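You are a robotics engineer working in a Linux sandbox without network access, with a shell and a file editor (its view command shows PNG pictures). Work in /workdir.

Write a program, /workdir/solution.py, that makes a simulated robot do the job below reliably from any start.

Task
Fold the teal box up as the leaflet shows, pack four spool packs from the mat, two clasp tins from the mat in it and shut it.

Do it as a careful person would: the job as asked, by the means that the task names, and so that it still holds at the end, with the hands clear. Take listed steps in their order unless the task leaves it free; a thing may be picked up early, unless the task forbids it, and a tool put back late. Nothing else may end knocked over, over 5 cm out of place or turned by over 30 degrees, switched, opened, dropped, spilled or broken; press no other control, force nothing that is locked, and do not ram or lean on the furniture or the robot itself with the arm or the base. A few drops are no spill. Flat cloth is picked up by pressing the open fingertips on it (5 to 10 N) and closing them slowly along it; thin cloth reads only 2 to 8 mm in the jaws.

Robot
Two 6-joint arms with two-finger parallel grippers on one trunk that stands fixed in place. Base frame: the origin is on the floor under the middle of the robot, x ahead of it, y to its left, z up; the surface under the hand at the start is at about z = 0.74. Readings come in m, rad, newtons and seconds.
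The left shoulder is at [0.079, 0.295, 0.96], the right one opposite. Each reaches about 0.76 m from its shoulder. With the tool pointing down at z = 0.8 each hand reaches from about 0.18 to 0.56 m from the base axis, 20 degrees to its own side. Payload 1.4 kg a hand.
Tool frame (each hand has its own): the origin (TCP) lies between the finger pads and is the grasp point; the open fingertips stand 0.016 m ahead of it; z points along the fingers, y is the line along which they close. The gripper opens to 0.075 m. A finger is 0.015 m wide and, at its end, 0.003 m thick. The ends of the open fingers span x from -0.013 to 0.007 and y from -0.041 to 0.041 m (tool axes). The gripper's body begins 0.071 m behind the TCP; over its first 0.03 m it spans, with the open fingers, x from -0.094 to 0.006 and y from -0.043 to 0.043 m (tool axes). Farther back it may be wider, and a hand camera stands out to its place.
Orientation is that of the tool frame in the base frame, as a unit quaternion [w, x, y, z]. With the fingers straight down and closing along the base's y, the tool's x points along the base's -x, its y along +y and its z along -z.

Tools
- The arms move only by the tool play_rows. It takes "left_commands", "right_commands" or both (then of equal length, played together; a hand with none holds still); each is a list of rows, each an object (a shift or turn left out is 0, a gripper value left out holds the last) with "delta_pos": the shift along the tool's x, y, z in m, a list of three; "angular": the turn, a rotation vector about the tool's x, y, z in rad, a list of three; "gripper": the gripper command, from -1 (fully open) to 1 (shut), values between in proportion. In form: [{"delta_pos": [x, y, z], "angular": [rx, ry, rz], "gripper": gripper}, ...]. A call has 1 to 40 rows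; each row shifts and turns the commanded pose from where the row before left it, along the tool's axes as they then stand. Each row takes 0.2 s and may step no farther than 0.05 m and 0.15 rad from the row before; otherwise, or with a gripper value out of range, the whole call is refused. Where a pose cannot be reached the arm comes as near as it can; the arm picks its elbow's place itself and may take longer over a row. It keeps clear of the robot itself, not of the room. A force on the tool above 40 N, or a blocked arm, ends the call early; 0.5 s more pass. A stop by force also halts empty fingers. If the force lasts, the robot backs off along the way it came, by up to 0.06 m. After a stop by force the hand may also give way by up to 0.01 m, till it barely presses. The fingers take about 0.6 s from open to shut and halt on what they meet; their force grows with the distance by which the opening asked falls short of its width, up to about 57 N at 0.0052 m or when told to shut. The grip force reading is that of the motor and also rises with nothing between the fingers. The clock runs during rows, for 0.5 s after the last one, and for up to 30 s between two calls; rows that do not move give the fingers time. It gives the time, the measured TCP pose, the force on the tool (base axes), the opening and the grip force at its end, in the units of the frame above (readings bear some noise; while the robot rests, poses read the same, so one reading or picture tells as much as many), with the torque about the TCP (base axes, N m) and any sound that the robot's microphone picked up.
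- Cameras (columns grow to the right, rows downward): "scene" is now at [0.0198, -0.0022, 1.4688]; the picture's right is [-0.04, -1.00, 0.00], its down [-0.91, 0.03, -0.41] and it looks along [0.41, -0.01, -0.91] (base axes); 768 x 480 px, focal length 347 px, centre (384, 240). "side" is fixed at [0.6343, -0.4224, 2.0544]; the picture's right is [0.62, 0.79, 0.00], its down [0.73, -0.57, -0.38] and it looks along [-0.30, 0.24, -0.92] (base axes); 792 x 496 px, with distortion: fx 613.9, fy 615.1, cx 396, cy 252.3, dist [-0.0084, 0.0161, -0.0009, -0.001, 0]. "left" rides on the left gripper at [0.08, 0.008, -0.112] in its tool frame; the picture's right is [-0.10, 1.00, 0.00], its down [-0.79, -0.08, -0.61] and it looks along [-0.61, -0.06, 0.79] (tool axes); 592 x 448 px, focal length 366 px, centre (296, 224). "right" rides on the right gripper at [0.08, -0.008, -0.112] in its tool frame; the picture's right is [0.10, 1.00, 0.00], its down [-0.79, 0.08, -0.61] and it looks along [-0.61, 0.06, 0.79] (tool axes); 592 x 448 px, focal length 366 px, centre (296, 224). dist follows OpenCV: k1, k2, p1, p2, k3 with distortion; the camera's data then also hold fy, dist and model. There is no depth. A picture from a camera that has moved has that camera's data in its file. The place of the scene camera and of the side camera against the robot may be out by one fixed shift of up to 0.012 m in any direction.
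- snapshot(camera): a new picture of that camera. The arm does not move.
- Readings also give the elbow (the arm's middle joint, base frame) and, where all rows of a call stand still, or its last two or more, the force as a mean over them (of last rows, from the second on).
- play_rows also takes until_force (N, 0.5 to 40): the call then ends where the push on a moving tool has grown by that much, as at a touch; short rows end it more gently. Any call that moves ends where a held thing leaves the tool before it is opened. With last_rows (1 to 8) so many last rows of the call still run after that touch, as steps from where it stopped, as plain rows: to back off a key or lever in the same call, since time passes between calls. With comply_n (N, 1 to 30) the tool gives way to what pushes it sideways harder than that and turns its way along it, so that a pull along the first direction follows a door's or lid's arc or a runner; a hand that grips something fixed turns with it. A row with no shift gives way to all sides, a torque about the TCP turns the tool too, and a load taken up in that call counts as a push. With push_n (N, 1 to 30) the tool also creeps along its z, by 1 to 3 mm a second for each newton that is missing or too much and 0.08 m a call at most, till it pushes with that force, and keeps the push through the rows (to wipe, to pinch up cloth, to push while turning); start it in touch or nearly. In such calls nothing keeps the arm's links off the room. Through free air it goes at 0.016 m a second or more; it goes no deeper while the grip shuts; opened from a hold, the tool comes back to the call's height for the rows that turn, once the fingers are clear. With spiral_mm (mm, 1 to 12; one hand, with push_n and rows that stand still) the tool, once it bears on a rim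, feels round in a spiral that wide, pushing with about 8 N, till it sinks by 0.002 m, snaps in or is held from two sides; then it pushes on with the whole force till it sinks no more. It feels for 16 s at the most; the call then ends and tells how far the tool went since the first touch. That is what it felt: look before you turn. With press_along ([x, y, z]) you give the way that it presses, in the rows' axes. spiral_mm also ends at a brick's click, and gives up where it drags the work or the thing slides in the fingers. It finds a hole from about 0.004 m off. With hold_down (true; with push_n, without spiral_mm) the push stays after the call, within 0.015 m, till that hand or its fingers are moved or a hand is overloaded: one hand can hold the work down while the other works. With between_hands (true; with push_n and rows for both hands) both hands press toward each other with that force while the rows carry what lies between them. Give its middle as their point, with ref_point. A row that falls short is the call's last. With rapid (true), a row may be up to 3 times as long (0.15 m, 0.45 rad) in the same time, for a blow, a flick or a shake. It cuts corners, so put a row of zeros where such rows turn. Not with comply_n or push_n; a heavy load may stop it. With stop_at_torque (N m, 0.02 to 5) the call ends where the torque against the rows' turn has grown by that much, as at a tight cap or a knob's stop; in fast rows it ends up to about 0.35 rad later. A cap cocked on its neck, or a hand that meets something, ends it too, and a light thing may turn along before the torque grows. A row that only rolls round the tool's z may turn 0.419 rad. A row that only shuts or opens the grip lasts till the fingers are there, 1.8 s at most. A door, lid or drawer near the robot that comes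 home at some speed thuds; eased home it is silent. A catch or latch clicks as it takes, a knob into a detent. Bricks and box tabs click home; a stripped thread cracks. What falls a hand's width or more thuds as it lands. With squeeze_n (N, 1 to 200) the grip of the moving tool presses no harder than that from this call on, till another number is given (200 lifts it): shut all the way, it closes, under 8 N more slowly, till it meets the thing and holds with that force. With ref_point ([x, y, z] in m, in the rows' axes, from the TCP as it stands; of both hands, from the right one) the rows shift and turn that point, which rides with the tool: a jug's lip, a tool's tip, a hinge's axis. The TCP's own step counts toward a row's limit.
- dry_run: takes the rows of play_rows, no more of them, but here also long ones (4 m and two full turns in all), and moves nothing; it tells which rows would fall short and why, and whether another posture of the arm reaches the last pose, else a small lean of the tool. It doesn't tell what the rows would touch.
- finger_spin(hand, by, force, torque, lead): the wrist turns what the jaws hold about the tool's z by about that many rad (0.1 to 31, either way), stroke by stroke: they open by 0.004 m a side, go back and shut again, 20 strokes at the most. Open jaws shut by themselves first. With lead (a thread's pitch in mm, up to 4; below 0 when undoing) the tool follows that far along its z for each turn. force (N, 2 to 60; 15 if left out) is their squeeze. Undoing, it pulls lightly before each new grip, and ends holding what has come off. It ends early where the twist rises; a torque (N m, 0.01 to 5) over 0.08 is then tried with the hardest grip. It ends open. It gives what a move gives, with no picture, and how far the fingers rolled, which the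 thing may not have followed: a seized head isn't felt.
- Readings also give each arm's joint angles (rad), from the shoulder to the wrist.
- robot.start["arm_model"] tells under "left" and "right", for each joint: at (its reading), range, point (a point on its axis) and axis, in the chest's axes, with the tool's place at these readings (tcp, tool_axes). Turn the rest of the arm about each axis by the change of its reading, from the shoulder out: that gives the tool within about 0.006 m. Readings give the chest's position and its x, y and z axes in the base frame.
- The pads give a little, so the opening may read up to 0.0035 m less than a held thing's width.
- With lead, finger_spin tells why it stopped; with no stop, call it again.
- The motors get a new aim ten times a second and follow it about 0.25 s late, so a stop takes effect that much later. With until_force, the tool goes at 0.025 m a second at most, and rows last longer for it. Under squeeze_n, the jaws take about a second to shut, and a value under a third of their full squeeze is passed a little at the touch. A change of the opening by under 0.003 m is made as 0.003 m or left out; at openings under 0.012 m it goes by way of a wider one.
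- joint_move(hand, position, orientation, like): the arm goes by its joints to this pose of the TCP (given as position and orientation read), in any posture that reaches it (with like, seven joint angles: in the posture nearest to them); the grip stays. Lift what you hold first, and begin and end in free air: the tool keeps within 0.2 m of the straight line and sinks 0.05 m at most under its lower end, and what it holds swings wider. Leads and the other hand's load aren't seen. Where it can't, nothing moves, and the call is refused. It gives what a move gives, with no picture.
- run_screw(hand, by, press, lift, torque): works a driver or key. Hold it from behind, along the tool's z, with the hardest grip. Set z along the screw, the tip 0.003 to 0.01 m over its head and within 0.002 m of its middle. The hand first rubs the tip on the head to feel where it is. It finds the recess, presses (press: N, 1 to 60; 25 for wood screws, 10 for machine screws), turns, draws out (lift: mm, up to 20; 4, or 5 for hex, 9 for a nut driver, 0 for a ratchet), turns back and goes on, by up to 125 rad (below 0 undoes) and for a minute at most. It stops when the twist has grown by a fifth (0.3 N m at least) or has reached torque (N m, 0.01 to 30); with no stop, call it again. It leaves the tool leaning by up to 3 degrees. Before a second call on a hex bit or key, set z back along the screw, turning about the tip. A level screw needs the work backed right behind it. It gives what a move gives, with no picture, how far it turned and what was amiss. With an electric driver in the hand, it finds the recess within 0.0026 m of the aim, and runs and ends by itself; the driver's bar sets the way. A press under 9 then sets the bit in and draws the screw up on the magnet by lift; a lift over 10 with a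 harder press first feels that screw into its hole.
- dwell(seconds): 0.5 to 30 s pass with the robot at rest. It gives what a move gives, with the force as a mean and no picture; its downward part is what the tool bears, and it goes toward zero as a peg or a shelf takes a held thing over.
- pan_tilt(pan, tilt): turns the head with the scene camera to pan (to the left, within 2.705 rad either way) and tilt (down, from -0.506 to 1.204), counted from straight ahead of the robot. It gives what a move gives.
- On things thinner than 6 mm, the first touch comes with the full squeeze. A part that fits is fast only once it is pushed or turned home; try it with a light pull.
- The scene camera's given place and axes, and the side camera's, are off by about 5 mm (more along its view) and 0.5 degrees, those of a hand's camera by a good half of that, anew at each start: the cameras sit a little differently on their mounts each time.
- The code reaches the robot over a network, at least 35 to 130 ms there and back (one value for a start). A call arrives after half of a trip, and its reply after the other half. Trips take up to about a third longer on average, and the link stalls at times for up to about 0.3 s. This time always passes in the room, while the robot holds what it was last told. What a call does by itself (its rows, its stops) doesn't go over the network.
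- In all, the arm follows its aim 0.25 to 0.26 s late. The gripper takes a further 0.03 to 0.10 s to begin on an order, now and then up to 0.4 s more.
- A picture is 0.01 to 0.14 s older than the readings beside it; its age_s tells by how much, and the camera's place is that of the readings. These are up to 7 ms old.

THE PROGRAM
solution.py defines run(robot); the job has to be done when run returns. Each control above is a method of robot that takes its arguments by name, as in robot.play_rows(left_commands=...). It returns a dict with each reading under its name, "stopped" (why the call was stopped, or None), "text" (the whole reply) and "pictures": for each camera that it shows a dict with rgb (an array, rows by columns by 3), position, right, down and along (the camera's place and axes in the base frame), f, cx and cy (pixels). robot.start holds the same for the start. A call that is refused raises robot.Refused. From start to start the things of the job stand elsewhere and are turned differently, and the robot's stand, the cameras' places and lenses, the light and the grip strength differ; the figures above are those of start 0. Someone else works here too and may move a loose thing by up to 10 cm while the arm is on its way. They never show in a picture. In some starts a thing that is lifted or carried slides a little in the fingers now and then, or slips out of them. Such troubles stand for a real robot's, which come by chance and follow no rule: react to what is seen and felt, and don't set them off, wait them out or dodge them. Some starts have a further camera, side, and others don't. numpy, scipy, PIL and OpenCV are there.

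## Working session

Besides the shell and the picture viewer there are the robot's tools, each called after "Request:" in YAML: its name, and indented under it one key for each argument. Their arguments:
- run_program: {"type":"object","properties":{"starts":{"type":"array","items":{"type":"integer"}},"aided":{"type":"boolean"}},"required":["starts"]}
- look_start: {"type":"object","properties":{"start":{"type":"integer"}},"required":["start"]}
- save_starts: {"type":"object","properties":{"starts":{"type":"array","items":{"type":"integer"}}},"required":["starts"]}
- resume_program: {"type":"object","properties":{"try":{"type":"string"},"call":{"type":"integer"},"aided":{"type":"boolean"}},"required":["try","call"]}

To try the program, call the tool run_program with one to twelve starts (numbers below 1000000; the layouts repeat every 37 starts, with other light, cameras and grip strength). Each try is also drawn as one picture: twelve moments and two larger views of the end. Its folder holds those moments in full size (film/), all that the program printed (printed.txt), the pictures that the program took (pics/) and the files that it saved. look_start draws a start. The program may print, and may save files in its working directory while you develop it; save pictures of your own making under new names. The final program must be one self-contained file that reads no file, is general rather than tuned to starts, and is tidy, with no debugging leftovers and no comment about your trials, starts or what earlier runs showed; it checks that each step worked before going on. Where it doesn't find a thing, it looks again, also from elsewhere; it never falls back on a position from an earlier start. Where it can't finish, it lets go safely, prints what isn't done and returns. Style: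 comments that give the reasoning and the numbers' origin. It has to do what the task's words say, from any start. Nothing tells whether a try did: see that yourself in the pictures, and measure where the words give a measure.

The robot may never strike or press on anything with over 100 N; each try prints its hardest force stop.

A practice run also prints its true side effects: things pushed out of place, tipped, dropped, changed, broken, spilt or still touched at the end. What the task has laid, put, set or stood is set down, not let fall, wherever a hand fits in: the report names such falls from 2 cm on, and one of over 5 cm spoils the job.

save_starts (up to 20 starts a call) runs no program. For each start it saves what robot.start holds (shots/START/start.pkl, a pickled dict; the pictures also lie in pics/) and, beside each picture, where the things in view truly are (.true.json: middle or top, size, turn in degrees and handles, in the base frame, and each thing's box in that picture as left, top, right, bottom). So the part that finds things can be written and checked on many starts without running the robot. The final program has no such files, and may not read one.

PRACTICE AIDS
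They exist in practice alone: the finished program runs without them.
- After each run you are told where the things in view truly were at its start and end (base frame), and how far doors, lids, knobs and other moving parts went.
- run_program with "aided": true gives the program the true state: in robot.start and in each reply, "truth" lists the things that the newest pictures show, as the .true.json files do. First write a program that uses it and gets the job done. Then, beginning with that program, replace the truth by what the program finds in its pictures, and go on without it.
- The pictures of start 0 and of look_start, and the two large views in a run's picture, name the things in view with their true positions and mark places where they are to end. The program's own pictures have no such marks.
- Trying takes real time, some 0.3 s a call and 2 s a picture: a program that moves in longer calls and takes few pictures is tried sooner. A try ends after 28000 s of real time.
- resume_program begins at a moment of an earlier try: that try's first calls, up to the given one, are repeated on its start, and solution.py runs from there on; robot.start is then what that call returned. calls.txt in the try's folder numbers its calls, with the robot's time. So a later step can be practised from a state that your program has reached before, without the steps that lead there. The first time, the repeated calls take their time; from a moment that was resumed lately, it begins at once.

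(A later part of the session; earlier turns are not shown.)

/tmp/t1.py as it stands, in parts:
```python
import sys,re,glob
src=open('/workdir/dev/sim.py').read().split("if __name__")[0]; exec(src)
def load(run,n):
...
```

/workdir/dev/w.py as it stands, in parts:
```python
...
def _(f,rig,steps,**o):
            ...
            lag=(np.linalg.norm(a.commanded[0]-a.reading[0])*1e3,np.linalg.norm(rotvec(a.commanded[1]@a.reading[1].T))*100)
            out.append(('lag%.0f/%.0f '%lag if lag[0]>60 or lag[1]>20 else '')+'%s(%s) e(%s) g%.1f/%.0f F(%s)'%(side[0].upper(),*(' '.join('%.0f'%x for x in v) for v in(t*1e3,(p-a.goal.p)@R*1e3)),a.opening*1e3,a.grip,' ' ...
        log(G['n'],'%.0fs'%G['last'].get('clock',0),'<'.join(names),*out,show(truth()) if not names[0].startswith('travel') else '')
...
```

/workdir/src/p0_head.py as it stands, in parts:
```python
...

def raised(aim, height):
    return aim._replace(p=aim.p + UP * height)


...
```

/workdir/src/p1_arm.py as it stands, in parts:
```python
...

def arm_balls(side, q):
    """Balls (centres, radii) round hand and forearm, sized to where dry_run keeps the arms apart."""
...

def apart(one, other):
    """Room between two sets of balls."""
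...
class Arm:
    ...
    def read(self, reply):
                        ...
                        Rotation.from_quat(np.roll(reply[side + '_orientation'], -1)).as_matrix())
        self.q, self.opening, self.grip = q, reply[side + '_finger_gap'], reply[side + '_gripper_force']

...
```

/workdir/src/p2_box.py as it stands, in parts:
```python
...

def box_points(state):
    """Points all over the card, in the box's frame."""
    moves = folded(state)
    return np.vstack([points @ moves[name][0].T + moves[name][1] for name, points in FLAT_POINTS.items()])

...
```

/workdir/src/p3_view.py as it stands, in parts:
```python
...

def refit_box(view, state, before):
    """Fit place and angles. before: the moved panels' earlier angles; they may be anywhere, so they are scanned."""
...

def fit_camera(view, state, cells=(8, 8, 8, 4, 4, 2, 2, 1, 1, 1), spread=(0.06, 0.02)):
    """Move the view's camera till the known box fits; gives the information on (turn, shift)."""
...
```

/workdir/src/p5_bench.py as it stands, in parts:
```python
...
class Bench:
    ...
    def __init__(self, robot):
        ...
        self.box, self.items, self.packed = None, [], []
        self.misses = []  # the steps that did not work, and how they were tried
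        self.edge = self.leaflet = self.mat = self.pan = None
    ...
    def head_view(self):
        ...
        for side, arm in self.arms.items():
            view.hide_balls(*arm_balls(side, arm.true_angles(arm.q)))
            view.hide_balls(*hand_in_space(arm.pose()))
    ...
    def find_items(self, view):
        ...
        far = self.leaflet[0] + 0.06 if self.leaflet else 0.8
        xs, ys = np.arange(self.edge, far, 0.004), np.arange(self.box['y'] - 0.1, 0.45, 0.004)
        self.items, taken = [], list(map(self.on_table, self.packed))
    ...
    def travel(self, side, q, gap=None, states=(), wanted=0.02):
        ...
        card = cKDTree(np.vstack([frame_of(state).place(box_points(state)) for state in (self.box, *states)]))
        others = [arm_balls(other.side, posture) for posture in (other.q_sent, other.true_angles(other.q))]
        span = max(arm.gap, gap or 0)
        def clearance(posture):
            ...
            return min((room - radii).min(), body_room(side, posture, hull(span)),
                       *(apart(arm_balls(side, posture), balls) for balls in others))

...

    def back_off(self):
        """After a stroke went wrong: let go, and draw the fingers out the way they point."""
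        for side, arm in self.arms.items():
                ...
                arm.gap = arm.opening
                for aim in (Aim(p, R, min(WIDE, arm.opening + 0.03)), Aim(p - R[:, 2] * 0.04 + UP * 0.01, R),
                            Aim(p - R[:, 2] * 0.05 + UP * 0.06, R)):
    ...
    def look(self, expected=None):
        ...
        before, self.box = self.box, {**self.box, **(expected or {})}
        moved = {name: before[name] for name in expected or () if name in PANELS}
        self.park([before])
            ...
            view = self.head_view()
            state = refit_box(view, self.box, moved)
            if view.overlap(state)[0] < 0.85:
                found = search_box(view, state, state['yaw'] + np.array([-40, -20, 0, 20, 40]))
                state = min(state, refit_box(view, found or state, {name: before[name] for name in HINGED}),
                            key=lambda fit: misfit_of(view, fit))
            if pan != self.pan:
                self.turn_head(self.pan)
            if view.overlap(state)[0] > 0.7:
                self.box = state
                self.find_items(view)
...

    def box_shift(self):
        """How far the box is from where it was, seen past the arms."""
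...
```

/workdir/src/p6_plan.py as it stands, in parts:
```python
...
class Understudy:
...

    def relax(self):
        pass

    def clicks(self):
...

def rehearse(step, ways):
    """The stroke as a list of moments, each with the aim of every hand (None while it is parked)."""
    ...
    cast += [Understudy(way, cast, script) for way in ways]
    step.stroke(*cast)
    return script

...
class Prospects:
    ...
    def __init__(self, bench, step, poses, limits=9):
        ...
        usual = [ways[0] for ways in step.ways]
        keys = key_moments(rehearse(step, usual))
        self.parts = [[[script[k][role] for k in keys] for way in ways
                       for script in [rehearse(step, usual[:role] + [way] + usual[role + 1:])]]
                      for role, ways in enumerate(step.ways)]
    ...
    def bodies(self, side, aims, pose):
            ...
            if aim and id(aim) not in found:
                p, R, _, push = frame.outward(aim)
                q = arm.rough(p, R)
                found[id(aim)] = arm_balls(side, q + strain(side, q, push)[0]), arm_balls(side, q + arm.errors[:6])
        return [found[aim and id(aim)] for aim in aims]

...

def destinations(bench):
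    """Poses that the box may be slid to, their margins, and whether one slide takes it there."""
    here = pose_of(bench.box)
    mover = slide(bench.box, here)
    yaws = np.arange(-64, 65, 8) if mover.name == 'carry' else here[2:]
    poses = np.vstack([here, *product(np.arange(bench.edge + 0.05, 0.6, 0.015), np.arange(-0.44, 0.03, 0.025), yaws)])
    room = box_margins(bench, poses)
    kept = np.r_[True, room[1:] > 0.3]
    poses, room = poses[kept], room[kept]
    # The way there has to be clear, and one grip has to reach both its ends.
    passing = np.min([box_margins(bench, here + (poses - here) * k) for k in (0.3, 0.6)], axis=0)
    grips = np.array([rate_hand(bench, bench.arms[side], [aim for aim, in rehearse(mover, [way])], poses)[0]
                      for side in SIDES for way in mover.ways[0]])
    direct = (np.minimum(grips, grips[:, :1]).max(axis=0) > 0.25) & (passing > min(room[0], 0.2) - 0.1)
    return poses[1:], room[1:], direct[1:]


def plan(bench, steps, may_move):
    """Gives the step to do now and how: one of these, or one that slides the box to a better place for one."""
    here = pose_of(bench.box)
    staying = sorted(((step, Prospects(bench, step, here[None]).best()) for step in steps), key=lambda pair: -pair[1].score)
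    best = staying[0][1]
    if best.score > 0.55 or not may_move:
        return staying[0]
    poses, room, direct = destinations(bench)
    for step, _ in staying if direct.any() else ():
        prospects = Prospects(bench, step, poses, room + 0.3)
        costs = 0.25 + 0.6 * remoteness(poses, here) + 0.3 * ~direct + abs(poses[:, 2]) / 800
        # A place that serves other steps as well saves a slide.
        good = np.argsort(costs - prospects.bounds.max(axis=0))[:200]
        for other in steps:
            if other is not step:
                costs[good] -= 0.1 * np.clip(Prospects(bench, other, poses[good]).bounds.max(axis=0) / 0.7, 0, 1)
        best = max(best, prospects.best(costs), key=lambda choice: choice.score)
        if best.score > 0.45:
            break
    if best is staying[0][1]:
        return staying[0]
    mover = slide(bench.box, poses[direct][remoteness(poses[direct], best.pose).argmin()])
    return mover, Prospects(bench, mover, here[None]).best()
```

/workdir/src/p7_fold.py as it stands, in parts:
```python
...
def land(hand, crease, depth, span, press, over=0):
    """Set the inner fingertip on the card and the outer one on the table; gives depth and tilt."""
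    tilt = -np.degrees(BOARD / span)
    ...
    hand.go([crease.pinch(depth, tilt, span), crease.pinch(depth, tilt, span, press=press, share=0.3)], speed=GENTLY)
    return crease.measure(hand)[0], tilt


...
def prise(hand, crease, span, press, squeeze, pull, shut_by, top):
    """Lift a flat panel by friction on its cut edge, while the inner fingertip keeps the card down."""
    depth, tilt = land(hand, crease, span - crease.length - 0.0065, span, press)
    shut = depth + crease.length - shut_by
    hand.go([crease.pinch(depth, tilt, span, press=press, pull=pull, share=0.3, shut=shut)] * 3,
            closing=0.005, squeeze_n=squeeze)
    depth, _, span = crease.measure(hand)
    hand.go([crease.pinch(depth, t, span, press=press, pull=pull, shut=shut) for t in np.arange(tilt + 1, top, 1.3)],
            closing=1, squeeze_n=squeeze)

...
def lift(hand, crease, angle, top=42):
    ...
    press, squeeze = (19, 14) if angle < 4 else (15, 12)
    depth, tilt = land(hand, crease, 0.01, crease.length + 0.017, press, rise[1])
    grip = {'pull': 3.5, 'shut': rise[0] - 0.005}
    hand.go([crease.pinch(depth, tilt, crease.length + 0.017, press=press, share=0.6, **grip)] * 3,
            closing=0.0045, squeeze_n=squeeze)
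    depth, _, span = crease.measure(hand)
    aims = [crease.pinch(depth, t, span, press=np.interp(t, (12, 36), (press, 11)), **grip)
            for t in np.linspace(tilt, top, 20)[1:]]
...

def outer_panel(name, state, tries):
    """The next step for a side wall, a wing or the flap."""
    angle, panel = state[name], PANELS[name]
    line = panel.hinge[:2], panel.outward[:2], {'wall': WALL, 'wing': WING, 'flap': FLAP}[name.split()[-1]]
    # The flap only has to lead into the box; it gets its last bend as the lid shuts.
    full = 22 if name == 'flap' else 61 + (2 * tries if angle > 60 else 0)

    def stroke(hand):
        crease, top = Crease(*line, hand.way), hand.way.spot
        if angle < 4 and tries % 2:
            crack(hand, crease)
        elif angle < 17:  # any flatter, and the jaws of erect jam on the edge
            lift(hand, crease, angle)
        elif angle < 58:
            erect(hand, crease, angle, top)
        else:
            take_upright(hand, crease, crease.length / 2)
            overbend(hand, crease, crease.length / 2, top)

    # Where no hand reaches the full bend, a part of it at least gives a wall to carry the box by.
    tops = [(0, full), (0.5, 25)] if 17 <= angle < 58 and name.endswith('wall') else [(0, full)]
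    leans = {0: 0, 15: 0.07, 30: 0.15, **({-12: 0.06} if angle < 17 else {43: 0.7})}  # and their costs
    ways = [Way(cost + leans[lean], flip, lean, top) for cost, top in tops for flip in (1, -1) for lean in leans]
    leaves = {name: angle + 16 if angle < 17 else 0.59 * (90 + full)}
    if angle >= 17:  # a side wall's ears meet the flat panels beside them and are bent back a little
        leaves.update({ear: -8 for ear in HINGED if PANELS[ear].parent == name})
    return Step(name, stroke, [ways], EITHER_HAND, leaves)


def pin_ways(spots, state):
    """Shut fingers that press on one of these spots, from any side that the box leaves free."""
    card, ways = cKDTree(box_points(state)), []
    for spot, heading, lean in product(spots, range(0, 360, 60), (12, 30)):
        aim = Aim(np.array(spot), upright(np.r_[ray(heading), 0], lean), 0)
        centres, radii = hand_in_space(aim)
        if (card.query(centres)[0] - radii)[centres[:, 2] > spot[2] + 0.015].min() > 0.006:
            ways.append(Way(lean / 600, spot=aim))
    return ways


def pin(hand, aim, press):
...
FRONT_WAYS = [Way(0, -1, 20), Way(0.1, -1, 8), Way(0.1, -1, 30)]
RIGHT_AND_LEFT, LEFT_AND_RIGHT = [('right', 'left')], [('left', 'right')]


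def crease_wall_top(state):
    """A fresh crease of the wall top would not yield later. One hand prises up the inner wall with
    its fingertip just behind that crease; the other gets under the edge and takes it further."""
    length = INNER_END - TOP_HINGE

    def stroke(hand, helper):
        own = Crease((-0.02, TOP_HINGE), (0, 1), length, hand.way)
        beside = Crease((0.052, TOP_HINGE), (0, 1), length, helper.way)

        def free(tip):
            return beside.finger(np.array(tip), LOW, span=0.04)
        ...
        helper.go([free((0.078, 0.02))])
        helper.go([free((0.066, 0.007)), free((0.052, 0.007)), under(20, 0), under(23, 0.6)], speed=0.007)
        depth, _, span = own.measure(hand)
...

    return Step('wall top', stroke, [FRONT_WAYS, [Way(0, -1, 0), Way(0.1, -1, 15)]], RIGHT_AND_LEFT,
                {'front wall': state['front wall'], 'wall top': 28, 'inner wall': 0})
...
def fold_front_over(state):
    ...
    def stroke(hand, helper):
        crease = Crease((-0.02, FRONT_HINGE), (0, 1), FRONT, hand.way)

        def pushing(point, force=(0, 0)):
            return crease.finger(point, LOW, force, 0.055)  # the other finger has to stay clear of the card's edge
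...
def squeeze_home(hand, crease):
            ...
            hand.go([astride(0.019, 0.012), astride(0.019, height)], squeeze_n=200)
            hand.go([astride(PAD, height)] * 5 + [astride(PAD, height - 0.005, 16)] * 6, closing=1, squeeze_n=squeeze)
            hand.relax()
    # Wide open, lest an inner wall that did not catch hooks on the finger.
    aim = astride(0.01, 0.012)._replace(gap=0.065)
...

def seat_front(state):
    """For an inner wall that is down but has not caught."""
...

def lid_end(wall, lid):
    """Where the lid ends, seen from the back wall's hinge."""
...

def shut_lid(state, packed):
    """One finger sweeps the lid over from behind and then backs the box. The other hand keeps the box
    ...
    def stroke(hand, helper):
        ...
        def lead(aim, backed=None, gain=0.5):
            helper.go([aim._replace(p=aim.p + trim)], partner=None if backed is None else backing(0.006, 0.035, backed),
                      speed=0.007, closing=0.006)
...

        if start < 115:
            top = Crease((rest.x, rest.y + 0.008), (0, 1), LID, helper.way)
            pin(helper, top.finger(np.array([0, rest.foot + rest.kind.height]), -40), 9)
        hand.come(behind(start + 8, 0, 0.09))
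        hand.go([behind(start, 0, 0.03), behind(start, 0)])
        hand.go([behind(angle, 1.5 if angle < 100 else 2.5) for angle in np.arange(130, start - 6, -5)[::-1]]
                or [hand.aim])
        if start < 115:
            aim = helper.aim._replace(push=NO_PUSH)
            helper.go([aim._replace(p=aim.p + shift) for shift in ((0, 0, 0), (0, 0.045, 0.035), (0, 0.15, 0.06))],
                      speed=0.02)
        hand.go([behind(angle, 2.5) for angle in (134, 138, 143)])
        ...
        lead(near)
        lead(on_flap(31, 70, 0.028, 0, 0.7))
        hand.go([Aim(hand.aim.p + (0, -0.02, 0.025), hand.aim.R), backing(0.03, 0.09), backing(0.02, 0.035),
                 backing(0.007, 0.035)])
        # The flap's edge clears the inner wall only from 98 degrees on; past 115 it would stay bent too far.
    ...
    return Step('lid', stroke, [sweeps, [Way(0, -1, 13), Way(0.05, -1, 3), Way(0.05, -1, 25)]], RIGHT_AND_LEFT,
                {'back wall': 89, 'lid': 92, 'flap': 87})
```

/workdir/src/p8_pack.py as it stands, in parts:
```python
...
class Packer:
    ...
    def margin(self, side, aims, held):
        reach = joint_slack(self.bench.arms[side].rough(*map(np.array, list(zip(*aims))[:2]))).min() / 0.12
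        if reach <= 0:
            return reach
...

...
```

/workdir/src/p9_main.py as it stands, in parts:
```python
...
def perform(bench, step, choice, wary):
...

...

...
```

```bash
cd /workdir; cp -r src /tmp/src_106; cat > /tmp/e1.py <<'E'
exec(open('/tmp/ed.py').read())
between('p1','def arm_balls(side, q):','def apart(','''def rod(a, b, radius):
    return np.c_[np.linspace(a, b, 7), np.full(7, radius)]


# Seen from the TCP, and sized to where dry_run keeps the arms apart.
FINGER = np.vstack([rod((0, 0, 0.008), (-0.03, 0, -0.07), 0.008), rod((0, 0, 0.008), (-0.072, 0, -0.08), 0.006),
                    rod((-0.072, 0, -0.09), (-0.016, 0, -0.09), 0.018)])
PALM = np.vstack([rod((-0.044, -0.04, -0.136), (-0.044, 0.04, -0.136), 0.015),
                  rod((-0.044, 0, -0.11), -TCP_FROM_WRIST, 0.025), rod((0.08, 0, -0.115), (0, 0, -0.13), 0.012)])


def arm_balls(side, q, gap):
    """Centres and radii of balls round hand and forearm."""
    p, R, joints, axes = forward(side, q)
    hand = np.vstack([PALM, FINGER + (0, gap / 2, 0, 0), FINGER - (0, gap / 2, 0, 0)])
    arm = np.vstack([rod(joints[3], joints[4], 0.041), rod(joints[2], joints[3], 0.047), np.r_[joints[3], 0.053],
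                     rod(joints[4] - axes[4] * 0.009, joints[4] + axes[4] * 0.065, 0.034)])
    return np.vstack([p + hand[:, :3] @ R.T, arm[:, :3]]), np.r_[hand[:, 3], arm[:, 3]]


''')
edit('p1',"self.q, self.opening, self.grip = q, reply[side + '_finger_gap'], reply[side + '_gripper_force']",
 "self.q, self.opening, self.force = q, reply[side + '_finger_gap'], reply[side + '_wrist_force']")
edit('p0','''def raised(aim, height):
    return aim._replace(p=aim.p + UP * height)
''','''def shifted(aim, shift):
    return aim._replace(p=aim.p + shift)


def raised(aim, height):
    return shifted(aim, UP * height)
''')
edit('/workdir/dev/w.py',"a.opening*1e3,a.grip,","a.opening*1e3,G['last'][side+'_gripper_force'],")
between('p3','def refit_box(','def fit_camera(','''def refit_box(view, state, before, loose):
    """Fit the place and the loose panels' angles.

    before: the earlier angles of the panels that were worked on; they may be anywhere, so they are scanned.
    """
    view.crop_to(frame_of(state).place(box_points(state)), 56)
    place, expected = {'x': 0.03, 'y': 0.03, 'yaw': 10}, state

    def doubt(fit):
        """A panel looks much alike on both sides of where it faces the camera.
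        Most likely, a stroke has either worked or done nothing."""
        return misfit_of(view, fit, 2) + sum(min(abs(fit[name] - angle), abs(fit[name] - expected[name])) ** 2
                                             for name, angle in before.items()) / 20 ** 2

    # Panels in a chain hide and carry one another, so they are scanned together.
    scans = [[{name: angle} for angle in range(-18 if 'ear' in name else 0, 121, 6)]
             for name in before if name not in ('wall top', 'inner wall', 'back wall', 'lid')]
    if 'wall top' in before:
        scans.append([{'front wall': a, 'wall top': min(b, 85), 'inner wall': max(0, b - 85)}
                      for a in range(0, 75, 9) for b in range(0, 130, 10)] + [{'front wall': 90, **TUCKED}])
    if 'lid' in before:
        scans.insert(0, [{'back wall': a, 'lid': b} for a in range(0, 91, 9) for b in range(0, 91, 9) if b < a + 30])
    else:  # otherwise the outline is much as expected, and the place can be found first
        state = fit_box(view, state, place, (8, 8, 4, 4))
    for cells in ((8, 8, 4, 4), (4, 2), (4, 2))['lid' not in before:]:
        for scan in scans:
            state = min([state] + [{**state, **angles} for angles in scan], key=doubt)
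        state = fit_box(view, state, place, cells)
    # Seen from above, a flat panel's angle hardly shows; it is left alone unless it was worked on.
    spreads = {name: 12 if name in before else 4 for name in loose if name in before or abs(state[name]) > 5}
    if state['front wall'] > STANDING:  # then the inner wall hardly shows, but it can only be down
        state, spreads = {**state, **TUCKED}, {name: spread for name, spread in spreads.items() if name not in TUCKED}
    return fit_box(view, state, {**place, **spreads}, (2, 2, 1, 1))


''')
edit('p5',
"        self.misses = []  # the steps","        self.loose = HINGED  # the panels whose angles may still change\n        self.misses = []  # the steps",
"view.hide_balls(*arm_balls(side, arm.true_angles(arm.q)))","view.hide_balls(*arm_balls(side, arm.true_angles(arm.q), arm.opening))",
"np.arange(self.box['y'] - 0.1, 0.45, 0.004)","np.arange(min(self.box['y'], 0) - 0.1, 0.45, 0.004)",
"[arm_balls(other.side, posture) for posture in","[arm_balls(other.side, posture, other.opening) for posture in",
"apart(arm_balls(side, posture), balls)","apart(arm_balls(side, posture, span), balls)",
'''    def back_off(self):
        """After a stroke went wrong: let go, and draw the fingers out the way they point."""''',
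'''    def back_off(self, wider=0.055):
        """After a stroke went wrong: let go, so widely that no card which springs back hooks
        on a finger, and draw the fingers out the way they point."""''',
"min(WIDE, arm.opening + 0.03)","min(WIDE, arm.opening + wider)",
"for name in expected or () if name in PANELS}","for name in expected or () if name in self.loose}",
"state = refit_box(view, self.box, moved)","state = refit_box(view, self.box, moved, self.loose)",
"""                state = min(state, refit_box(view, found or state, {name: before[name] for name in HINGED}),
                            key=lambda fit: misfit_of(view, fit))
""","""                found = refit_box(view, found or state, {name: before[name] for name in self.loose}, self.loose)
                state = min(state, found, key=lambda fit: misfit_of(view, fit))
""",
"""            if view.overlap(state)[0] > 0.7:
""","""            share, area = view.overlap(state)
            if share > 0.7 and area > 2000:  # even when shut, the box covers three times as many pixels
""",
"""    def box_shift(self):""",'''    def fix_panels(self, angles):
        """These panels are done with; the others and the box's place are told better with them known."""
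        self.box, self.loose = {**self.box, **angles}, [name for name in self.loose if name not in angles]

    def box_shift(self):''')
edit('p8',
"""        reach = joint_slack(self.bench.arms[side].rough(*map(np.array, list(zip(*aims))[:2]))).min() / 0.12
        if reach <= 0:
            return reach
""","""        q = self.bench.arms[side].rough(np.array([aim.p for aim in aims]), np.array([aim.R for aim in aims]))
        reach = joint_slack(q).min() / 0.12
        if reach <= 0:
            return reach
""",
"return min(reach, ((room - radii).min() + 0.002) / 0.008)",
"return min(reach, ((room - radii).min() + 0.002) / 0.008, body_room(side, q, hull(WIDE)).min() / 0.012)")
E
python3 /tmp/e1.py; cat dev/sim.py; cat dev/simall.sh; sed -n 1,40p dev/lib.py
```

```text
# planner check: ideal arms, a box that does what each step expects
import sys,os
os.environ['OMP_NUM_THREADS']=os.environ['OPENBLAS_NUM_THREADS']='1'
exec(open('/workdir/dev/lib.py').read()); exec(compile(open('/workdir/src/p9_main.py').read(),'p9_main.py','exec'))
cv2.setNumThreads(1)
class Fake:
    class Refused(Exception): pass
    def __init__(s,n): s.start=pickle.load(open(f'/workdir/shots/{n}/start.pkl','rb'))
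S={}
def play(self,steps,carrying=False,**o):
    n=max(map(len,steps.values())); S['rows']+=n; S['calls']+=(n+39)//40
    for k in range(n):
        for side,own in steps.items(): self.arms[side].row(*own[min(k,len(own)-1)])
        if k%3==0 or k==n-1:
            d=apart(*(arm_balls(s,a.q_sent) for s,a in self.arms.items())); S['arms']=min(S['arms'],d)
            S['slack']=min(S['slack'],*(joint_slack(self.arms[s].q_wanted) for s in steps))
    for side in steps:
        a=self.arms[side]; a.q=a.q_wanted.copy(); a.opening=a.gap
        if o.get('squeeze_n')==20 and a.gap==0: S['held']=S['kind'].width-0.001
        if S.get('held'):
            if a.gap==0: a.opening=S['held']
            else: S['held']=0
    if S['step'] in('inner wall','tabs'): self.heard+='click'
Rig.play=play; Rig.sync=lambda s,side:None; Arm.links=lambda s:s.q
Bench.find_items=lambda s,v:None; arrived=lambda b,v,p,l:l; Bench.box_shift=lambda s:0; Bench.picture=lambda s,c:None; Bench.hand_view=lambda s,*a:None
real_pin=pinpoint
def look(s,expected=None):
    before,s.box=s.box,{k:np.float64(v) for k,v in {**s.box,**(expected or {})}.items()}; s.park([before])
Bench.look=look
def travel(s,side,q,gap=None,states=(),wanted=0.02,f=Bench.travel):
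    swing=s.rig.swing
    def spy(routes,gap=None):
        arm=s.arms[side]; card=cKDTree(frame_of(s.box).place(box_points(s.box))); last=arm.q_wanted; m=1
        for q in routes[side]:
            for b in np.linspace(last,q,12):
                c,r=hand_in_space(arm.tips_at(b)._replace(gap=max(arm.gap,gap or 0))); m=min(m,(np.minimum(s.room(c),card.query(c)[0])-r).min())
            last=q
        S['free']=min(S['free'],m); swing(routes,gap)
    s.rig.swing=spy; f(s,side,q,gap,states,wanted); s.rig.swing=swing
Bench.travel=travel
def fresh(name): S.update(step=name,arms=1,slack=1,free=1,t=time.process_time())
def report(text):
    bad=S['arms']<0.003 or S['slack']<0.0 or S['free']<0.004
    S['log'].append(f"{'!!' if bad else '  '} {text} arms {S['arms']*1e3:.0f} slack {S['slack']:.2f} free {S['free']*1e3:.0f} plan {S['t']-S['t0']:.1f}s run {time.process_time()-S['t']:.1f}s"); S['t0']=time.process_time()
real_perform=perform
def perform(bench,step,choice,wary):
    fresh(step.name); r=real_perform(bench,step,choice,wary); b=bench.box; S['n'][step.name in('carry','drag')]+=1
    if step.name not in('carry','drag'): S['worst']=min(S['worst'],(round(float(choice.margin),2),step.name))
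    report(f"{step.name:14s} m={choice.margin:.2f} s={choice.score:.2f} {'/'.join(f'{c[0]}{w.flip:+d},{w.lean}' for c,w in zip(choice.cast,choice.ways))} box({b['x']*1e3:.0f} {b['y']*1e3:.0f} {b['yaw']:.0f})"); return r
real_move=move_item
def move_item(bench,t,wary):
    global pinpoint
    fresh('item'); S['kind']=t.start.item.kind; pinpoint=lambda v,item,w:(item,1)
    try: real_move(bench,t,wary)
    finally: pinpoint=real_pin
    bench.items.remove(t.start.item); S['n'][2]+=t.end.item.foot!=BOARD
    if t.end.item.foot!=BOARD: bench.items.append(t.end.item)
    report(f"{t.start.item.kind.name} {t.side} lean {t.lean} s={t.score:.2f} m={t.start.margin:.2f}/{t.end.margin:.2f} ({t.start.item.x*1e3:.0f} {t.start.item.y*1e3:.0f})->({t.end.item.x*1e3:.0f} {t.end.item.y*1e3:.0f}){' relay' if t.end.item.foot!=BOARD else ''}")
def setup(n):
    S.update(rows=0,calls=0,log=[],n=[0,0,0],worst=(9,''),t0=time.process_time()); fresh('')
    b=Bench(Fake(n)); T=things(n); g=lambda k:[t for t in T if t['name']==k]; t=g('teal box')[0]
    for a in b.arms.values(): a.errors=USUAL_ERRORS.copy()
    b.box={**dict.fromkeys(HINGED,0),'x':t['centre'][0],'y':t['centre'][1],'yaw':t['yaw']%360-180}
    F=pickle.load(open('/workdir/dev/furniture.pkl','rb'))[n]; b.edge,b.leaflet=F[:2]
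    m=true_mat(T); b.mat=Item(DARK_MAT,*m['centre'][:2],m['yaw'],0)
    b.items=[Item(k,*t['centre'][:2],t['yaw']%180,MAT) for k,_ in ORDER for t in g(k.name)]
    b.rig.swing({side:[PARKED[side]] for side in SIDES}); return b
def go(n):
    b=setup(n); res='ok'; t0=time.process_time()
    try:
        for st in STAGES[2:]: st(b)
    except (GiveUp,Setback) as e: res='FAIL '+str(e)
    open(f'/tmp/w/sim{n}.txt','w').write('\n'.join(S['log'])+'\n')
    print(n,res,'edge %.3f'%b.edge,'steps,slides,relays',S['n'],'worst',S['worst'],'bad',sum(l[0]=='!' for l in S['log']),'rows',S['rows'],'cpu %.0f'%(time.process_time()-t0),flush=True)
if __name__=='__main__':
    for n in sys.argv[1:]: go(int(n))
#!/bin/bash
cd /workdir; python3 dev/sim.py $(seq 0 2 36) > /tmp/w/simA.txt 2>&1 &
python3 dev/sim.py $(seq 1 2 36) > /tmp/w/simB.txt 2>&1; wait
import glob,json,pickle,time,sys,os
for f in sorted(glob.glob('/workdir/src/p[0-8]*.py')): exec(compile(open(f).read(),f,'exec'))
np.set_printoptions(precision=3,suppress=True,linewidth=200)
def load(f):
    c=json.load(open(f[:-4]+'.json')); c['rgb']=cv2.imread(f)[...,::-1].copy(); return c
def overlay(v,state,z=2):
    im=v.part(v.rgb)[...,::-1].copy(); d=v.draw(box_faces(state)); k=v.part(v.known)
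    m=(d-v.part(v.teal))*k; e=np.dstack([128-m*127,128-abs(m)*127,128+m*127])*(0.5+0.5*k[...,None])
    return cv2.resize(np.hstack([im,e.astype(np.uint8)]),None,fx=z,fy=z,interpolation=cv2.INTER_NEAREST)
def montage(ims,cols,name='a'):
    h=max(i.shape[0] for i in ims); w=max(i.shape[1] for i in ims); ims=[np.pad(i,((0,h-i.shape[0]),(0,w-i.shape[1]),(0,0))) for i in ims]
    while len(ims)%cols: ims.append(ims[0]*0)
    cv2.imwrite(f'/workdir/view/{name}.png',np.vstack([np.hstack(ims[i:i+cols]) for i in range(0,len(ims),cols)]))
fmt=lambda s:' '.join(f"{k}={v*1000:.1f}" if k in 'xy' else f"{''.join(w[:2] for w in k.split())}={v:.1f}" for k,v in s.items())
def things(n):
    th={}
    for f in glob.glob(f'/workdir/shots/{n}/pics/*.true.json'):
        for t in json.load(open(f))['things']: th[t['name'],tuple(t.get('centre',t.get('top',[])))]=t
    return list(th.values())
def true_mat(T):
    m=[t for t in T if t['name']=='mat']
    if m: return m[0]
    P=np.array([t['centre'][:2] for t in T if t['name'] in('spool pack','clasp tin')]); d=np.linalg.svd(P-P.mean(0))[2][0]
    return {'centre':list(P.mean(0)),'yaw':bearing(d)+90,'size':[0.176,0.27]}
```

```bash
cd /workdir; cat > /tmp/e2.py <<'E'
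exec(open('/tmp/ed.py').read())
edit('p6',
"def rehearse(step, ways):","def rehearse(stroke, ways):","    step.stroke(*cast)\n    return script","    stroke(*cast)\n    return script",
"key_moments(rehearse(step, usual))","key_moments(rehearse(step.stroke, usual))",
"[rehearse(step, usual[:role]","[rehearse(step.stroke, usual[:role]",
"""                p, R, _, push = frame.outward(aim)
                q = arm.rough(p, R)
                found[id(aim)] = arm_balls(side, q + strain(side, q, push)[0]), arm_balls(side, q + arm.errors[:6])
""","""                p, R, gap, push = frame.outward(aim)
                q = arm.rough(p, R)
                found[id(aim)] = [arm_balls(side, q + off, gap) for off in (strain(side, q, push)[0], arm.errors[:6])]
""",
"""    def relax(self):
        pass
""","""    def load(self):
        return 0

    def relax(self):
        pass
""",
"""    def relax(self):
        \"\"\"End a squeeze""","""    def load(self):
        \"\"\"The upward force as read, with the joints' friction.\"\"\"
        return self.arm.force[2]

    def relax(self):
        \"\"\"End a squeeze""")
between('p6','def destinations(bench):',None,'''def destinations(bench):
    """Poses that the box may be slid to, their margins, whether one slide takes it there,
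    and which grips on the box can be held at which of them."""
    here = pose_of(bench.box)
    mover = slide(bench.box, here)
    yaws = np.arange(-64, 65, 8) if mover.name == 'carry' else here[2:]
    poses = np.vstack([here, *product(np.arange(bench.edge + 0.05, 0.6, 0.015), np.arange(-0.44, 0.03, 0.025), yaws)])
    room = box_margins(bench, poses)
    kept = np.r_[True, room[1:] > 0.3]
    poses, room = poses[kept], room[kept]
    # The way there has to be clear, and one grip has to reach both its ends.
    passing = np.min([box_margins(bench, here + (poses - here) * k) for k in (0.3, 0.6)], axis=0)
    grips = np.array([rate_hand(bench, bench.arms[side], [aim for aim, in rehearse(mover.stroke, [way])], poses)[0]
                      for side in SIDES for way in mover.ways[0]])
    direct = (grips[grips[:, 0] > 0.1] > 0.25).any(axis=0) & (passing > min(room[0], 0.2) - 0.1)
    return poses[1:], room[1:], direct[1:], grips[:, 1:] > 0.4


def regrips(grips, reached):
    """How many more slides, each with one grip, it takes from the poses reached to each pose."""
    counts = np.where(reached, 0, 9)
    for count in (1, 2):
        reached = grips[grips[:, reached].any(axis=1)].any(axis=0)
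        counts = np.minimum(counts, np.where(reached, count, 9))
    return counts


def plan(bench, steps, slides):
    """Gives the step to do now and how: one of these, or one that slides the box toward a better place for one.

    slides: how many have just been made in a row; with each, staying is liked better.
    """
    here = pose_of(bench.box)
    staying = sorted(((step, Prospects(bench, step, here[None]).best()) for step in steps),
                     key=lambda pair: -pair[1].score)
    best = staying[0][1]
    if best.score > 0.55 - 0.15 * slides or slides > 7:
        return staying[0]
    poses, room, direct, grips = destinations(bench)
    for step, _ in staying if direct.any() else ():
        prospects = Prospects(bench, step, poses, room + 0.3)
        costs = 0.25 + 0.6 * remoteness(poses, here) + 0.2 * regrips(grips, direct) + abs(poses[:, 2]) / 800
        # A place that serves other steps as well saves a slide.
        good = np.argsort(costs - prospects.bounds.max(axis=0))[:200]
        for other in steps:
            if other is not step:
                costs[good] -= 0.1 * np.clip(Prospects(bench, other, poses[good]).bounds.max(axis=0) / 0.7, 0, 1)
        best = max(best, prospects.best(costs + 0.05 * slides), key=lambda choice: choice.score)
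        if best.score > 0.45:
            break
    if best is not staying[0][1]:
        rest = remoteness(poses, best.pose)
        detours = remoteness(poses, here) + 2 * rest + regrips(grips, rest == 0)
        for pose in poses[direct][np.argsort(detours[direct])[:12]]:
            mover = slide(bench.box, pose)
            choice = Prospects(bench, mover, here[None]).best()
            if choice.cast:
                return mover, choice
    return staying[0]
''')
edit('p7',
'''    """Set the inner fingertip on the card and the outer one on the table; gives depth and tilt."""''',
'''    """Set the inner fingertip on the card and the outer one on the table; gives depth, tilt and the press to keep."""''',
"""    return crease.measure(hand)[0], tilt
""","""    # Jaws that shut along the table add some 13 N to the reading, which has to stay under the 40 N stop.
    return crease.measure(hand)[0], tilt, press - max(0, hand.load() - 22)
""",
"""    depth, tilt = land(hand, crease, span - crease.length - 0.0065, span, press)
    shut = depth + crease.length - shut_by
    hand.go([crease.pinch(depth, tilt, span, press=press, pull=pull, share=0.3, shut=shut)] * 3,""",
"""    depth, tilt, eased = land(hand, crease, span - crease.length - 0.0065, span, press)
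    shut = depth + crease.length - shut_by
    hand.go([crease.pinch(depth, tilt, span, press=eased, pull=pull, share=0.3, shut=shut)] * 3,""",
"""    hand.go([crease.pinch(depth, t, span, press=press, pull=pull, shut=shut) for t in np.arange(tilt + 1, top, 1.3)],
            closing=1, squeeze_n=squeeze)""",
"""    hand.go([crease.pinch(depth, t, span, press=np.interp(t, (0, 6), (eased, press)), pull=pull, shut=shut)
             for t in np.arange(tilt + 1, top, 1.3)], closing=1, squeeze_n=squeeze)""",
"    depth, tilt = land(hand, crease, 0.01,","    depth, tilt, eased = land(hand, crease, 0.01,",
"crease.length + 0.017, press=press, share=0.6, **grip)","crease.length + 0.017, press=eased, share=0.6, **grip)",
"press=np.interp(t, (12, 36), (press, 11)), **grip)","press=np.interp(t, (0, 6, 12, 36), (eased, press, press, 11)), **grip)")
between('p7','def outer_panel(name, state, tries):','def pin_ways(','''def outer_panel(name, state, tries):
    """The next step for a side wall, a wing or the flap."""
    angle, panel = state[name], PANELS[name]
    # slack: how far from its middle the panel still has its full length
    length, slack = {'wall': (WALL, 0), 'wing': (WING, 0.02), 'flap': (FLAP, 0.03)}[name.split()[-1]]
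    # The flap only has to lead into the box; it gets its last bend as the lid shuts.
    full = 22 if name == 'flap' else 63 if angle > 60 else 61
    own = [name] + [other for other in HINGED if PANELS[other].parent == name]
    others = box_points(state, [other for other in PANELS if other not in own])
    standing = cKDTree(others[others[:, 2] > 0.012])

    def stroke(hand):
        top, along = hand.way.spot
        crease = Crease((panel.hinge + along * cross(panel.outward, UP))[:2], panel.outward[:2], length, hand.way)
        if angle < 4 and tries % 2:
            crack(hand, crease)
        elif angle < 17:  # any flatter, and the jaws of erect jam on the edge
            lift(hand, crease, angle)
        elif angle < 58:
            erect(hand, crease, angle, top)
        else:
            take_upright(hand, crease, length / 2)
            overbend(hand, crease, length / 2, top)

    def hindered(way):
        """A way costs more if it brings the hand within 0.01 of the panels that stand already."""
        hands = (hand_in_space(aim) for aim, in rehearse(stroke, [way])[::3])
        room = min((standing.query(centres)[0] - radii).min() for centres, radii in hands)
        return way._replace(cost=way.cost + abs(way.spot[1]) + np.clip(30 * (0.01 - room), 0, 0.6))

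    # Where no hand reaches the full bend, a part of it at least gives a wall to carry the box by.
    tops = [(0, full), (0.5, 25)] if 17 <= angle < 58 and name.endswith('wall') else [(0, full)]
    leans = {0: 0, 15: 0.07, 30: 0.15, **({-12: 0.06} if angle < 17 else {43: 0.7})}  # and their costs
    ways = [min(hindered(Way(cost + leans[lean], flip, lean, (top, along))) for along in {-slack, 0, slack})
            for cost, top in tops for flip in (1, -1) for lean in leans]
    leaves = {name: angle + 16 if angle < 17 else 0.59 * (90 + full)}
    if angle >= 17:  # a side wall's ears meet the flat panels beside them and are bent back a little
        leaves.update(dict.fromkeys(own[1:], -8))
    return Step(name, stroke, [ways], EITHER_HAND, leaves)


''')
edit('p2','''def box_points(state):
    """Points all over the card, in the box's frame."""
    moves = folded(state)
    return np.vstack([points @ moves[name][0].T + moves[name][1] for name, points in FLAT_POINTS.items()])''',
'''def box_points(state, names=PANELS):
    """Points all over the card, in the box's frame."""
    moves = folded(state)
    return np.vstack([FLAT_POINTS[name] @ moves[name][0].T + moves[name][1] for name in names])''')
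between('p7','def crease_wall_top(state):','        def free(tip):','''def crease_wall_top(state):
    """Of two fresh creases only the first to yield is bent, and that has to be the wall top's. One hand
    prises up the edge; the other gets under it and bends it up while the first pins the front wall."""
    length = INNER_END - TOP_HINGE

    def stroke(hand, helper):
        own = Crease((-0.028, TOP_HINGE), (0, 1), length, hand.way)
        beside = Crease((0.052, TOP_HINGE), (0, 1), length, helper.way)

''')
between('p7','        helper.go([free((0.066, 0.007)), free((0.052, 0.007))',"    return Step('wall top'",'''        helper.go([free((0.066, 0.007)), free((0.052, 0.007)), under(19, 0)], speed=0.007)
        # The inner fingertip may have crept over the crease, so the pin is set anew, well behind it.
        depth, _, span = own.measure(hand)
        hand.relax()
        hand.go([own.pinch(depth + 0.002, 17, min(OPEN, span + 0.012), press=8), own.pinch(depth + 0.004, 17, OPEN, 0.01),
                 own.pinch(depth + 0.004, 10, OPEN, 0.04)], speed=0.008, squeeze_n=200)
        hand.go([own.pinch(0.021, 12, PAD, 0.04), own.pinch(0.021, 12, PAD, 0.02)], closing=0.015)
        hand.go([own.pinch(0.021, 12, PAD, 0.004, press=3), own.pinch(0.021, 12, PAD, press=17)], speed=GENTLY)
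        helper.go([under(*stage) for stage in np.linspace((20, 0.6), (56, 1.1), 12)] + [under(56, 1.1)] * 15)
        helper.go([under(45, 0.5), under(25, 0), free((0.075, 0.012)), free((0.11, 0.09))])
        unpin(hand)

''')
edit('p7',"        crease = Crease((-0.02, FRONT_HINGE), (0, 1), FRONT, hand.way)\n\n        def pushing",
"        crease = Crease((0.014, FRONT_HINGE), (0, 1), FRONT, hand.way)  # off the middle, clear of the helper\n\n        def pushing",
"""            hand.go([astride(PAD, height)] * 5 + [astride(PAD, height - 0.005, 16)] * 6, closing=1, squeeze_n=squeeze)
""","""            hand.go([astride(PAD, height)] * 5 + [astride(PAD, height - 0.005, 16)] * 6
                    + [astride(PAD, height - 0.005)] * 2, closing=1, squeeze_n=squeeze)
""")
between('p7','def seat_front(state):','def lid_end(','''def seat_front(tries):
    """For an inner wall that is down but has not caught: press on the wall top, or squeeze again."""
    def press(hand):
        # The fingertips lie across the wall and a little aslant, so that they bear on its inner edge.
        ridge = np.array([0, FRONT_HINGE - 0.006 + 0.003 * hand.way.flip, FRONT + 0.005])
        pin(hand, Aim(ridge, upright(Y * hand.way.flip, hand.way.lean), 0.03), 20)
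        hand.go([hand.aim] * 10)
        unpin(hand)

    def squeeze(hand):
        crease = Crease((0, FRONT_HINGE), (0, 1), FRONT, hand.way)
        hand.come(crease.jaws((-0.048, 0.085), (0.015, 0.085)))
        hand.go([crease.jaws((-0.048, 0.02), (0.015, 0.018))], speed=0.01)
        squeeze_home(hand, crease)

    if tries % 2:
        stroke, ways = squeeze, [Way(lean / 300, flip, lean) for flip in (1, -1) for lean in (10, 20)]
    else:
        stroke, ways = press, [Way(0, -1, 3), Way(0.05, -1, 12), Way(0, 1, -3), Way(0.05, 1, -12)]
    return Step('tabs', stroke, [ways], EITHER_HAND, {'front wall': 90, **TUCKED})


''')
between('p7',"        if start < 115:\n            aim = helper.aim._replace(push=NO_PUSH)","        lead(on_flap(31, 70",'''        if start < 115:
            aim = helper.aim._replace(push=NO_PUSH)
            helper.go([aim, shifted(aim, (0, 0.045, 0.035)), shifted(aim, (0, 0.15, 0.06))], speed=0.02)
        near = on_flap(32, 68, 0.028, 0, 0, 0.012)
        helper.come(shifted(near, (0, 0.11, 0.05)))  # the way to the flap leads over its edge
        hand.go([behind(angle, 2.5) for angle in (134, 138, 143)])
        if hand.pose().p[2] > hand.aim.p[2] + 0.011:
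            raise Setback('the wings do not go in')
        helper.go([shifted(near, (0, 0.02, 0.035))])
        lead(near)
''')
edit('p7',"helper.go([aim._replace(p=aim.p + trim)], partner","helper.go([shifted(aim, trim)], partner",
"hand.go([Aim(hand.aim.p + (0, -0.02, 0.025), hand.aim.R), backing(0.03, 0.09), backing(0.02, 0.035),\n                 backing(0.007, 0.035)])",
"hand.go([shifted(hand.aim, (0, -0.02, 0.025))._replace(push=NO_PUSH), backing(0.035, 0.09),\n                 backing(0.025, 0.035), backing(0.007, 0.035)])",
"""                {'back wall': 89, 'lid': 92, 'flap': 87})
""","""                SHUT)


def press_lid(state):
    \"\"\"For a lid whose flap is inside but not all the way down.\"\"\"
    def stroke(hand):
        pin(hand, hand.way.spot, 8)
        hand.go([hand.aim] * HOLD)
        unpin(hand)

    return Step('lid', stroke, [pin_ways([(0, 0.05, WALL + BOARD)], {**state, **SHUT})], EITHER_HAND, SHUT)
""","RIGHT_AND_LEFT,\n                SHUT)","RIGHT_AND_LEFT, SHUT)",
"def shut_lid(state, packed):","SHUT = {'back wall': 89, 'lid': 92, 'flap': 87}\n\n\ndef shut_lid(state, packed):")
edit('p9',"plan(bench, steps, may_move=slides < 4)","plan(bench, steps, slides)",
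"or tries['tabs'] >= 3 else [seat_front(state)]","or tries['tabs'] > 5 else [seat_front(tries['tabs'])]",
"        return [tuck_front(state) if wall > 30 and top > 50 - 3 * tries['front wall'] else fold_front_over(state)]",
"        # The tabs only sink home if the wall top has been bent to a right angle before the inner wall is.\n        return [tuck_front(state) if wall > 28 and top > 51 - 1.5 * tries['front wall'] else fold_front_over(state)]",
"    keep_at(bench, due, 'the front wall is not locked')\n","    keep_at(bench, due, 'the front wall is not locked')\n    bench.fix_panels({**dict.fromkeys([*WALLS, *EARS, 'front wall'], 89.5), **TUCKED})\n",
"""        wings = [name for name in WINGS if state[name] < 85 - tries[name]]
""","""        # Under 85 degrees a wing lands on its side wall. In the pictures both seem to lean 2.7 toward the robot.
        wings = [f'{end} wing' for end, s in ENDS.items()
                 if state[end + ' wing'] - 2.7 * s < 86.5 - max(0, tries[end + ' wing'] - 1)]
""",
"    keep_at(bench, due, 'the wings and the flap are not folded')\n","    keep_at(bench, due, 'the wings and the flap are not folded')\n    bench.fix_panels(dict.fromkeys(WINGS, 89))\n",
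"if state['back wall'] < 25 else [],","if state['back wall'] + state['lid'] < 25 else [],",
"""    wary = True
    for _ in range(40):""","""    wary, slides = True, 0
    for _ in range(40):""",
"""plan(bench, [loading()], may_move=True)
        if choice.cast is None:
            break
        if step.name != 'packing':
""","""plan(bench, [loading()], slides)
        if choice.cast is None:
            break
        slides = 0 if step.name == 'packing' else slides + 1
        if slides:
""",
"""            bench.back_off()
            bench.misses.append(('transfer'""","""            bench.back_off(0.02)
            bench.misses.append(('transfer'""",
"""        down = state['back wall'] > 80 and state['back wall'] + state['lid'] > 177 - tries['lid']
        return [] if down else [shut_lid(state, bench.packed)]
""","""        # The flap's edge meets the front wall at 165 degrees; beyond that it is inside.
        angle = state['back wall'] + state['lid']
        return [shut_lid(state, bench.packed)] if angle < 167 else [press_lid(state)] * bool(angle < 178 - tries['lid'])
""")
edit('/workdir/dev/sim.py',"arm_balls(s,a.q_sent)","arm_balls(s,a.q_sent,a.gap)")
E
python3 /tmp/e2.py && ./mk.sh "" && cat > /tmp/t4.py <<'E'
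exec(open('/tmp/t1.py').read())
for run,st in(('106_start0','flap'),('106_start0','near wing'),('106_start0','far wing'),('106_start0','near wall')):
  for ang in(0,25):
    b=load(run,before(run,{'flap':750,'near wing':640,'far wing':790,'near wall':150}[st])); s={**b.box,st:ang}
    t=time.time(); step=outer_panel(st,s,0); print(st,ang,{k:round(s[k]) for k in('flap','near wing','far wing','far wall')},'%.1fs'%(time.time()-t),' '.join('%+d,%d,%.0f:%.2f'%(w.flip,w.lean,w.spot[1]*1e3,w.cost) for w in step.ways[0][:8]))
E
python3 /tmp/t4.py
```

```text
2506 solution.py
flap 0 {'flap': 0, 'near wing': 86, 'far wing': 38, 'far wall': 92} 0.1s +1,0,0:0.00 +1,15,0:0.07 +1,30,0:0.15 +1,-12,0:0.06 -1,0,-30:0.03 -1,15,0:0.07 -1,30,0:0.15 -1,-12,-30:0.09
flap 25 {'flap': 25, 'near wing': 86, 'far wing': 38, 'far wall': 92} 0.1s +1,0,0:0.00 +1,15,0:0.07 +1,30,0:0.15 +1,43,0:0.70 -1,0,0:0.00 -1,15,0:0.07 -1,30,0:0.15 -1,43,0:0.70
near wing 0 {'flap': 0, 'near wing': 0, 'far wing': 0, 'far wall': 91} 0.1s +1,0,0:0.00 +1,15,0:0.07 +1,30,-20:0.17 +1,-12,0:0.06 -1,0,0:0.00 -1,15,0:0.07 -1,30,0:0.15 -1,-12,0:0.06
near wing 25 {'flap': 0, 'near wing': 25, 'far wing': 0, 'far wall': 91} 0.1s +1,0,0:0.00 +1,15,0:0.07 +1,30,-20:0.17 +1,43,-20:0.93 -1,0,0:0.00 -1,15,0:0.07 -1,30,0:0.15 -1,43,0:0.70
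far wing 0 {'flap': 65, 'near wing': 86, 'far wing': 0, 'far wall': 92} 0.1s +1,0,0:0.00 +1,15,0:0.07 +1,30,0:0.15 +1,-12,0:0.06 -1,0,-20:0.02 -1,15,0:0.07 -1,30,20:0.17 -1,-12,20:0.43
far wing 25 {'flap': 65, 'near wing': 86, 'far wing': 25, 'far wall': 92} 0.1s +1,0,0:0.00 +1,15,20:0.29 +1,30,-20:0.44 +1,43,-20:1.04 -1,0,-20:0.17 -1,15,-20:0.29 -1,30,20:0.45 -1,43,20:0.97
near wall 0 {'flap': 0, 'near wing': 0, 'far wing': 0, 'far wall': 87} 0.0s +1,0,0:0.00 +1,15,0:0.07 +1,30,0:0.15 +1,-12,0:0.06 -1,0,0:0.00 -1,15,0:0.07 -1,30,0:0.15 -1,-12,0:0.06
near wall 25 {'flap': 0, 'near wing': 0, 'far wing': 0, 'far wall': 87} 0.1s +1,0,0:0.15 +1,15,0:0.24 +1,30,0:0.44 +1,43,0:0.87 -1,0,0:0.15 -1,15,0:0.24 -1,30,0:0.44 -1,43,0:0.87
```

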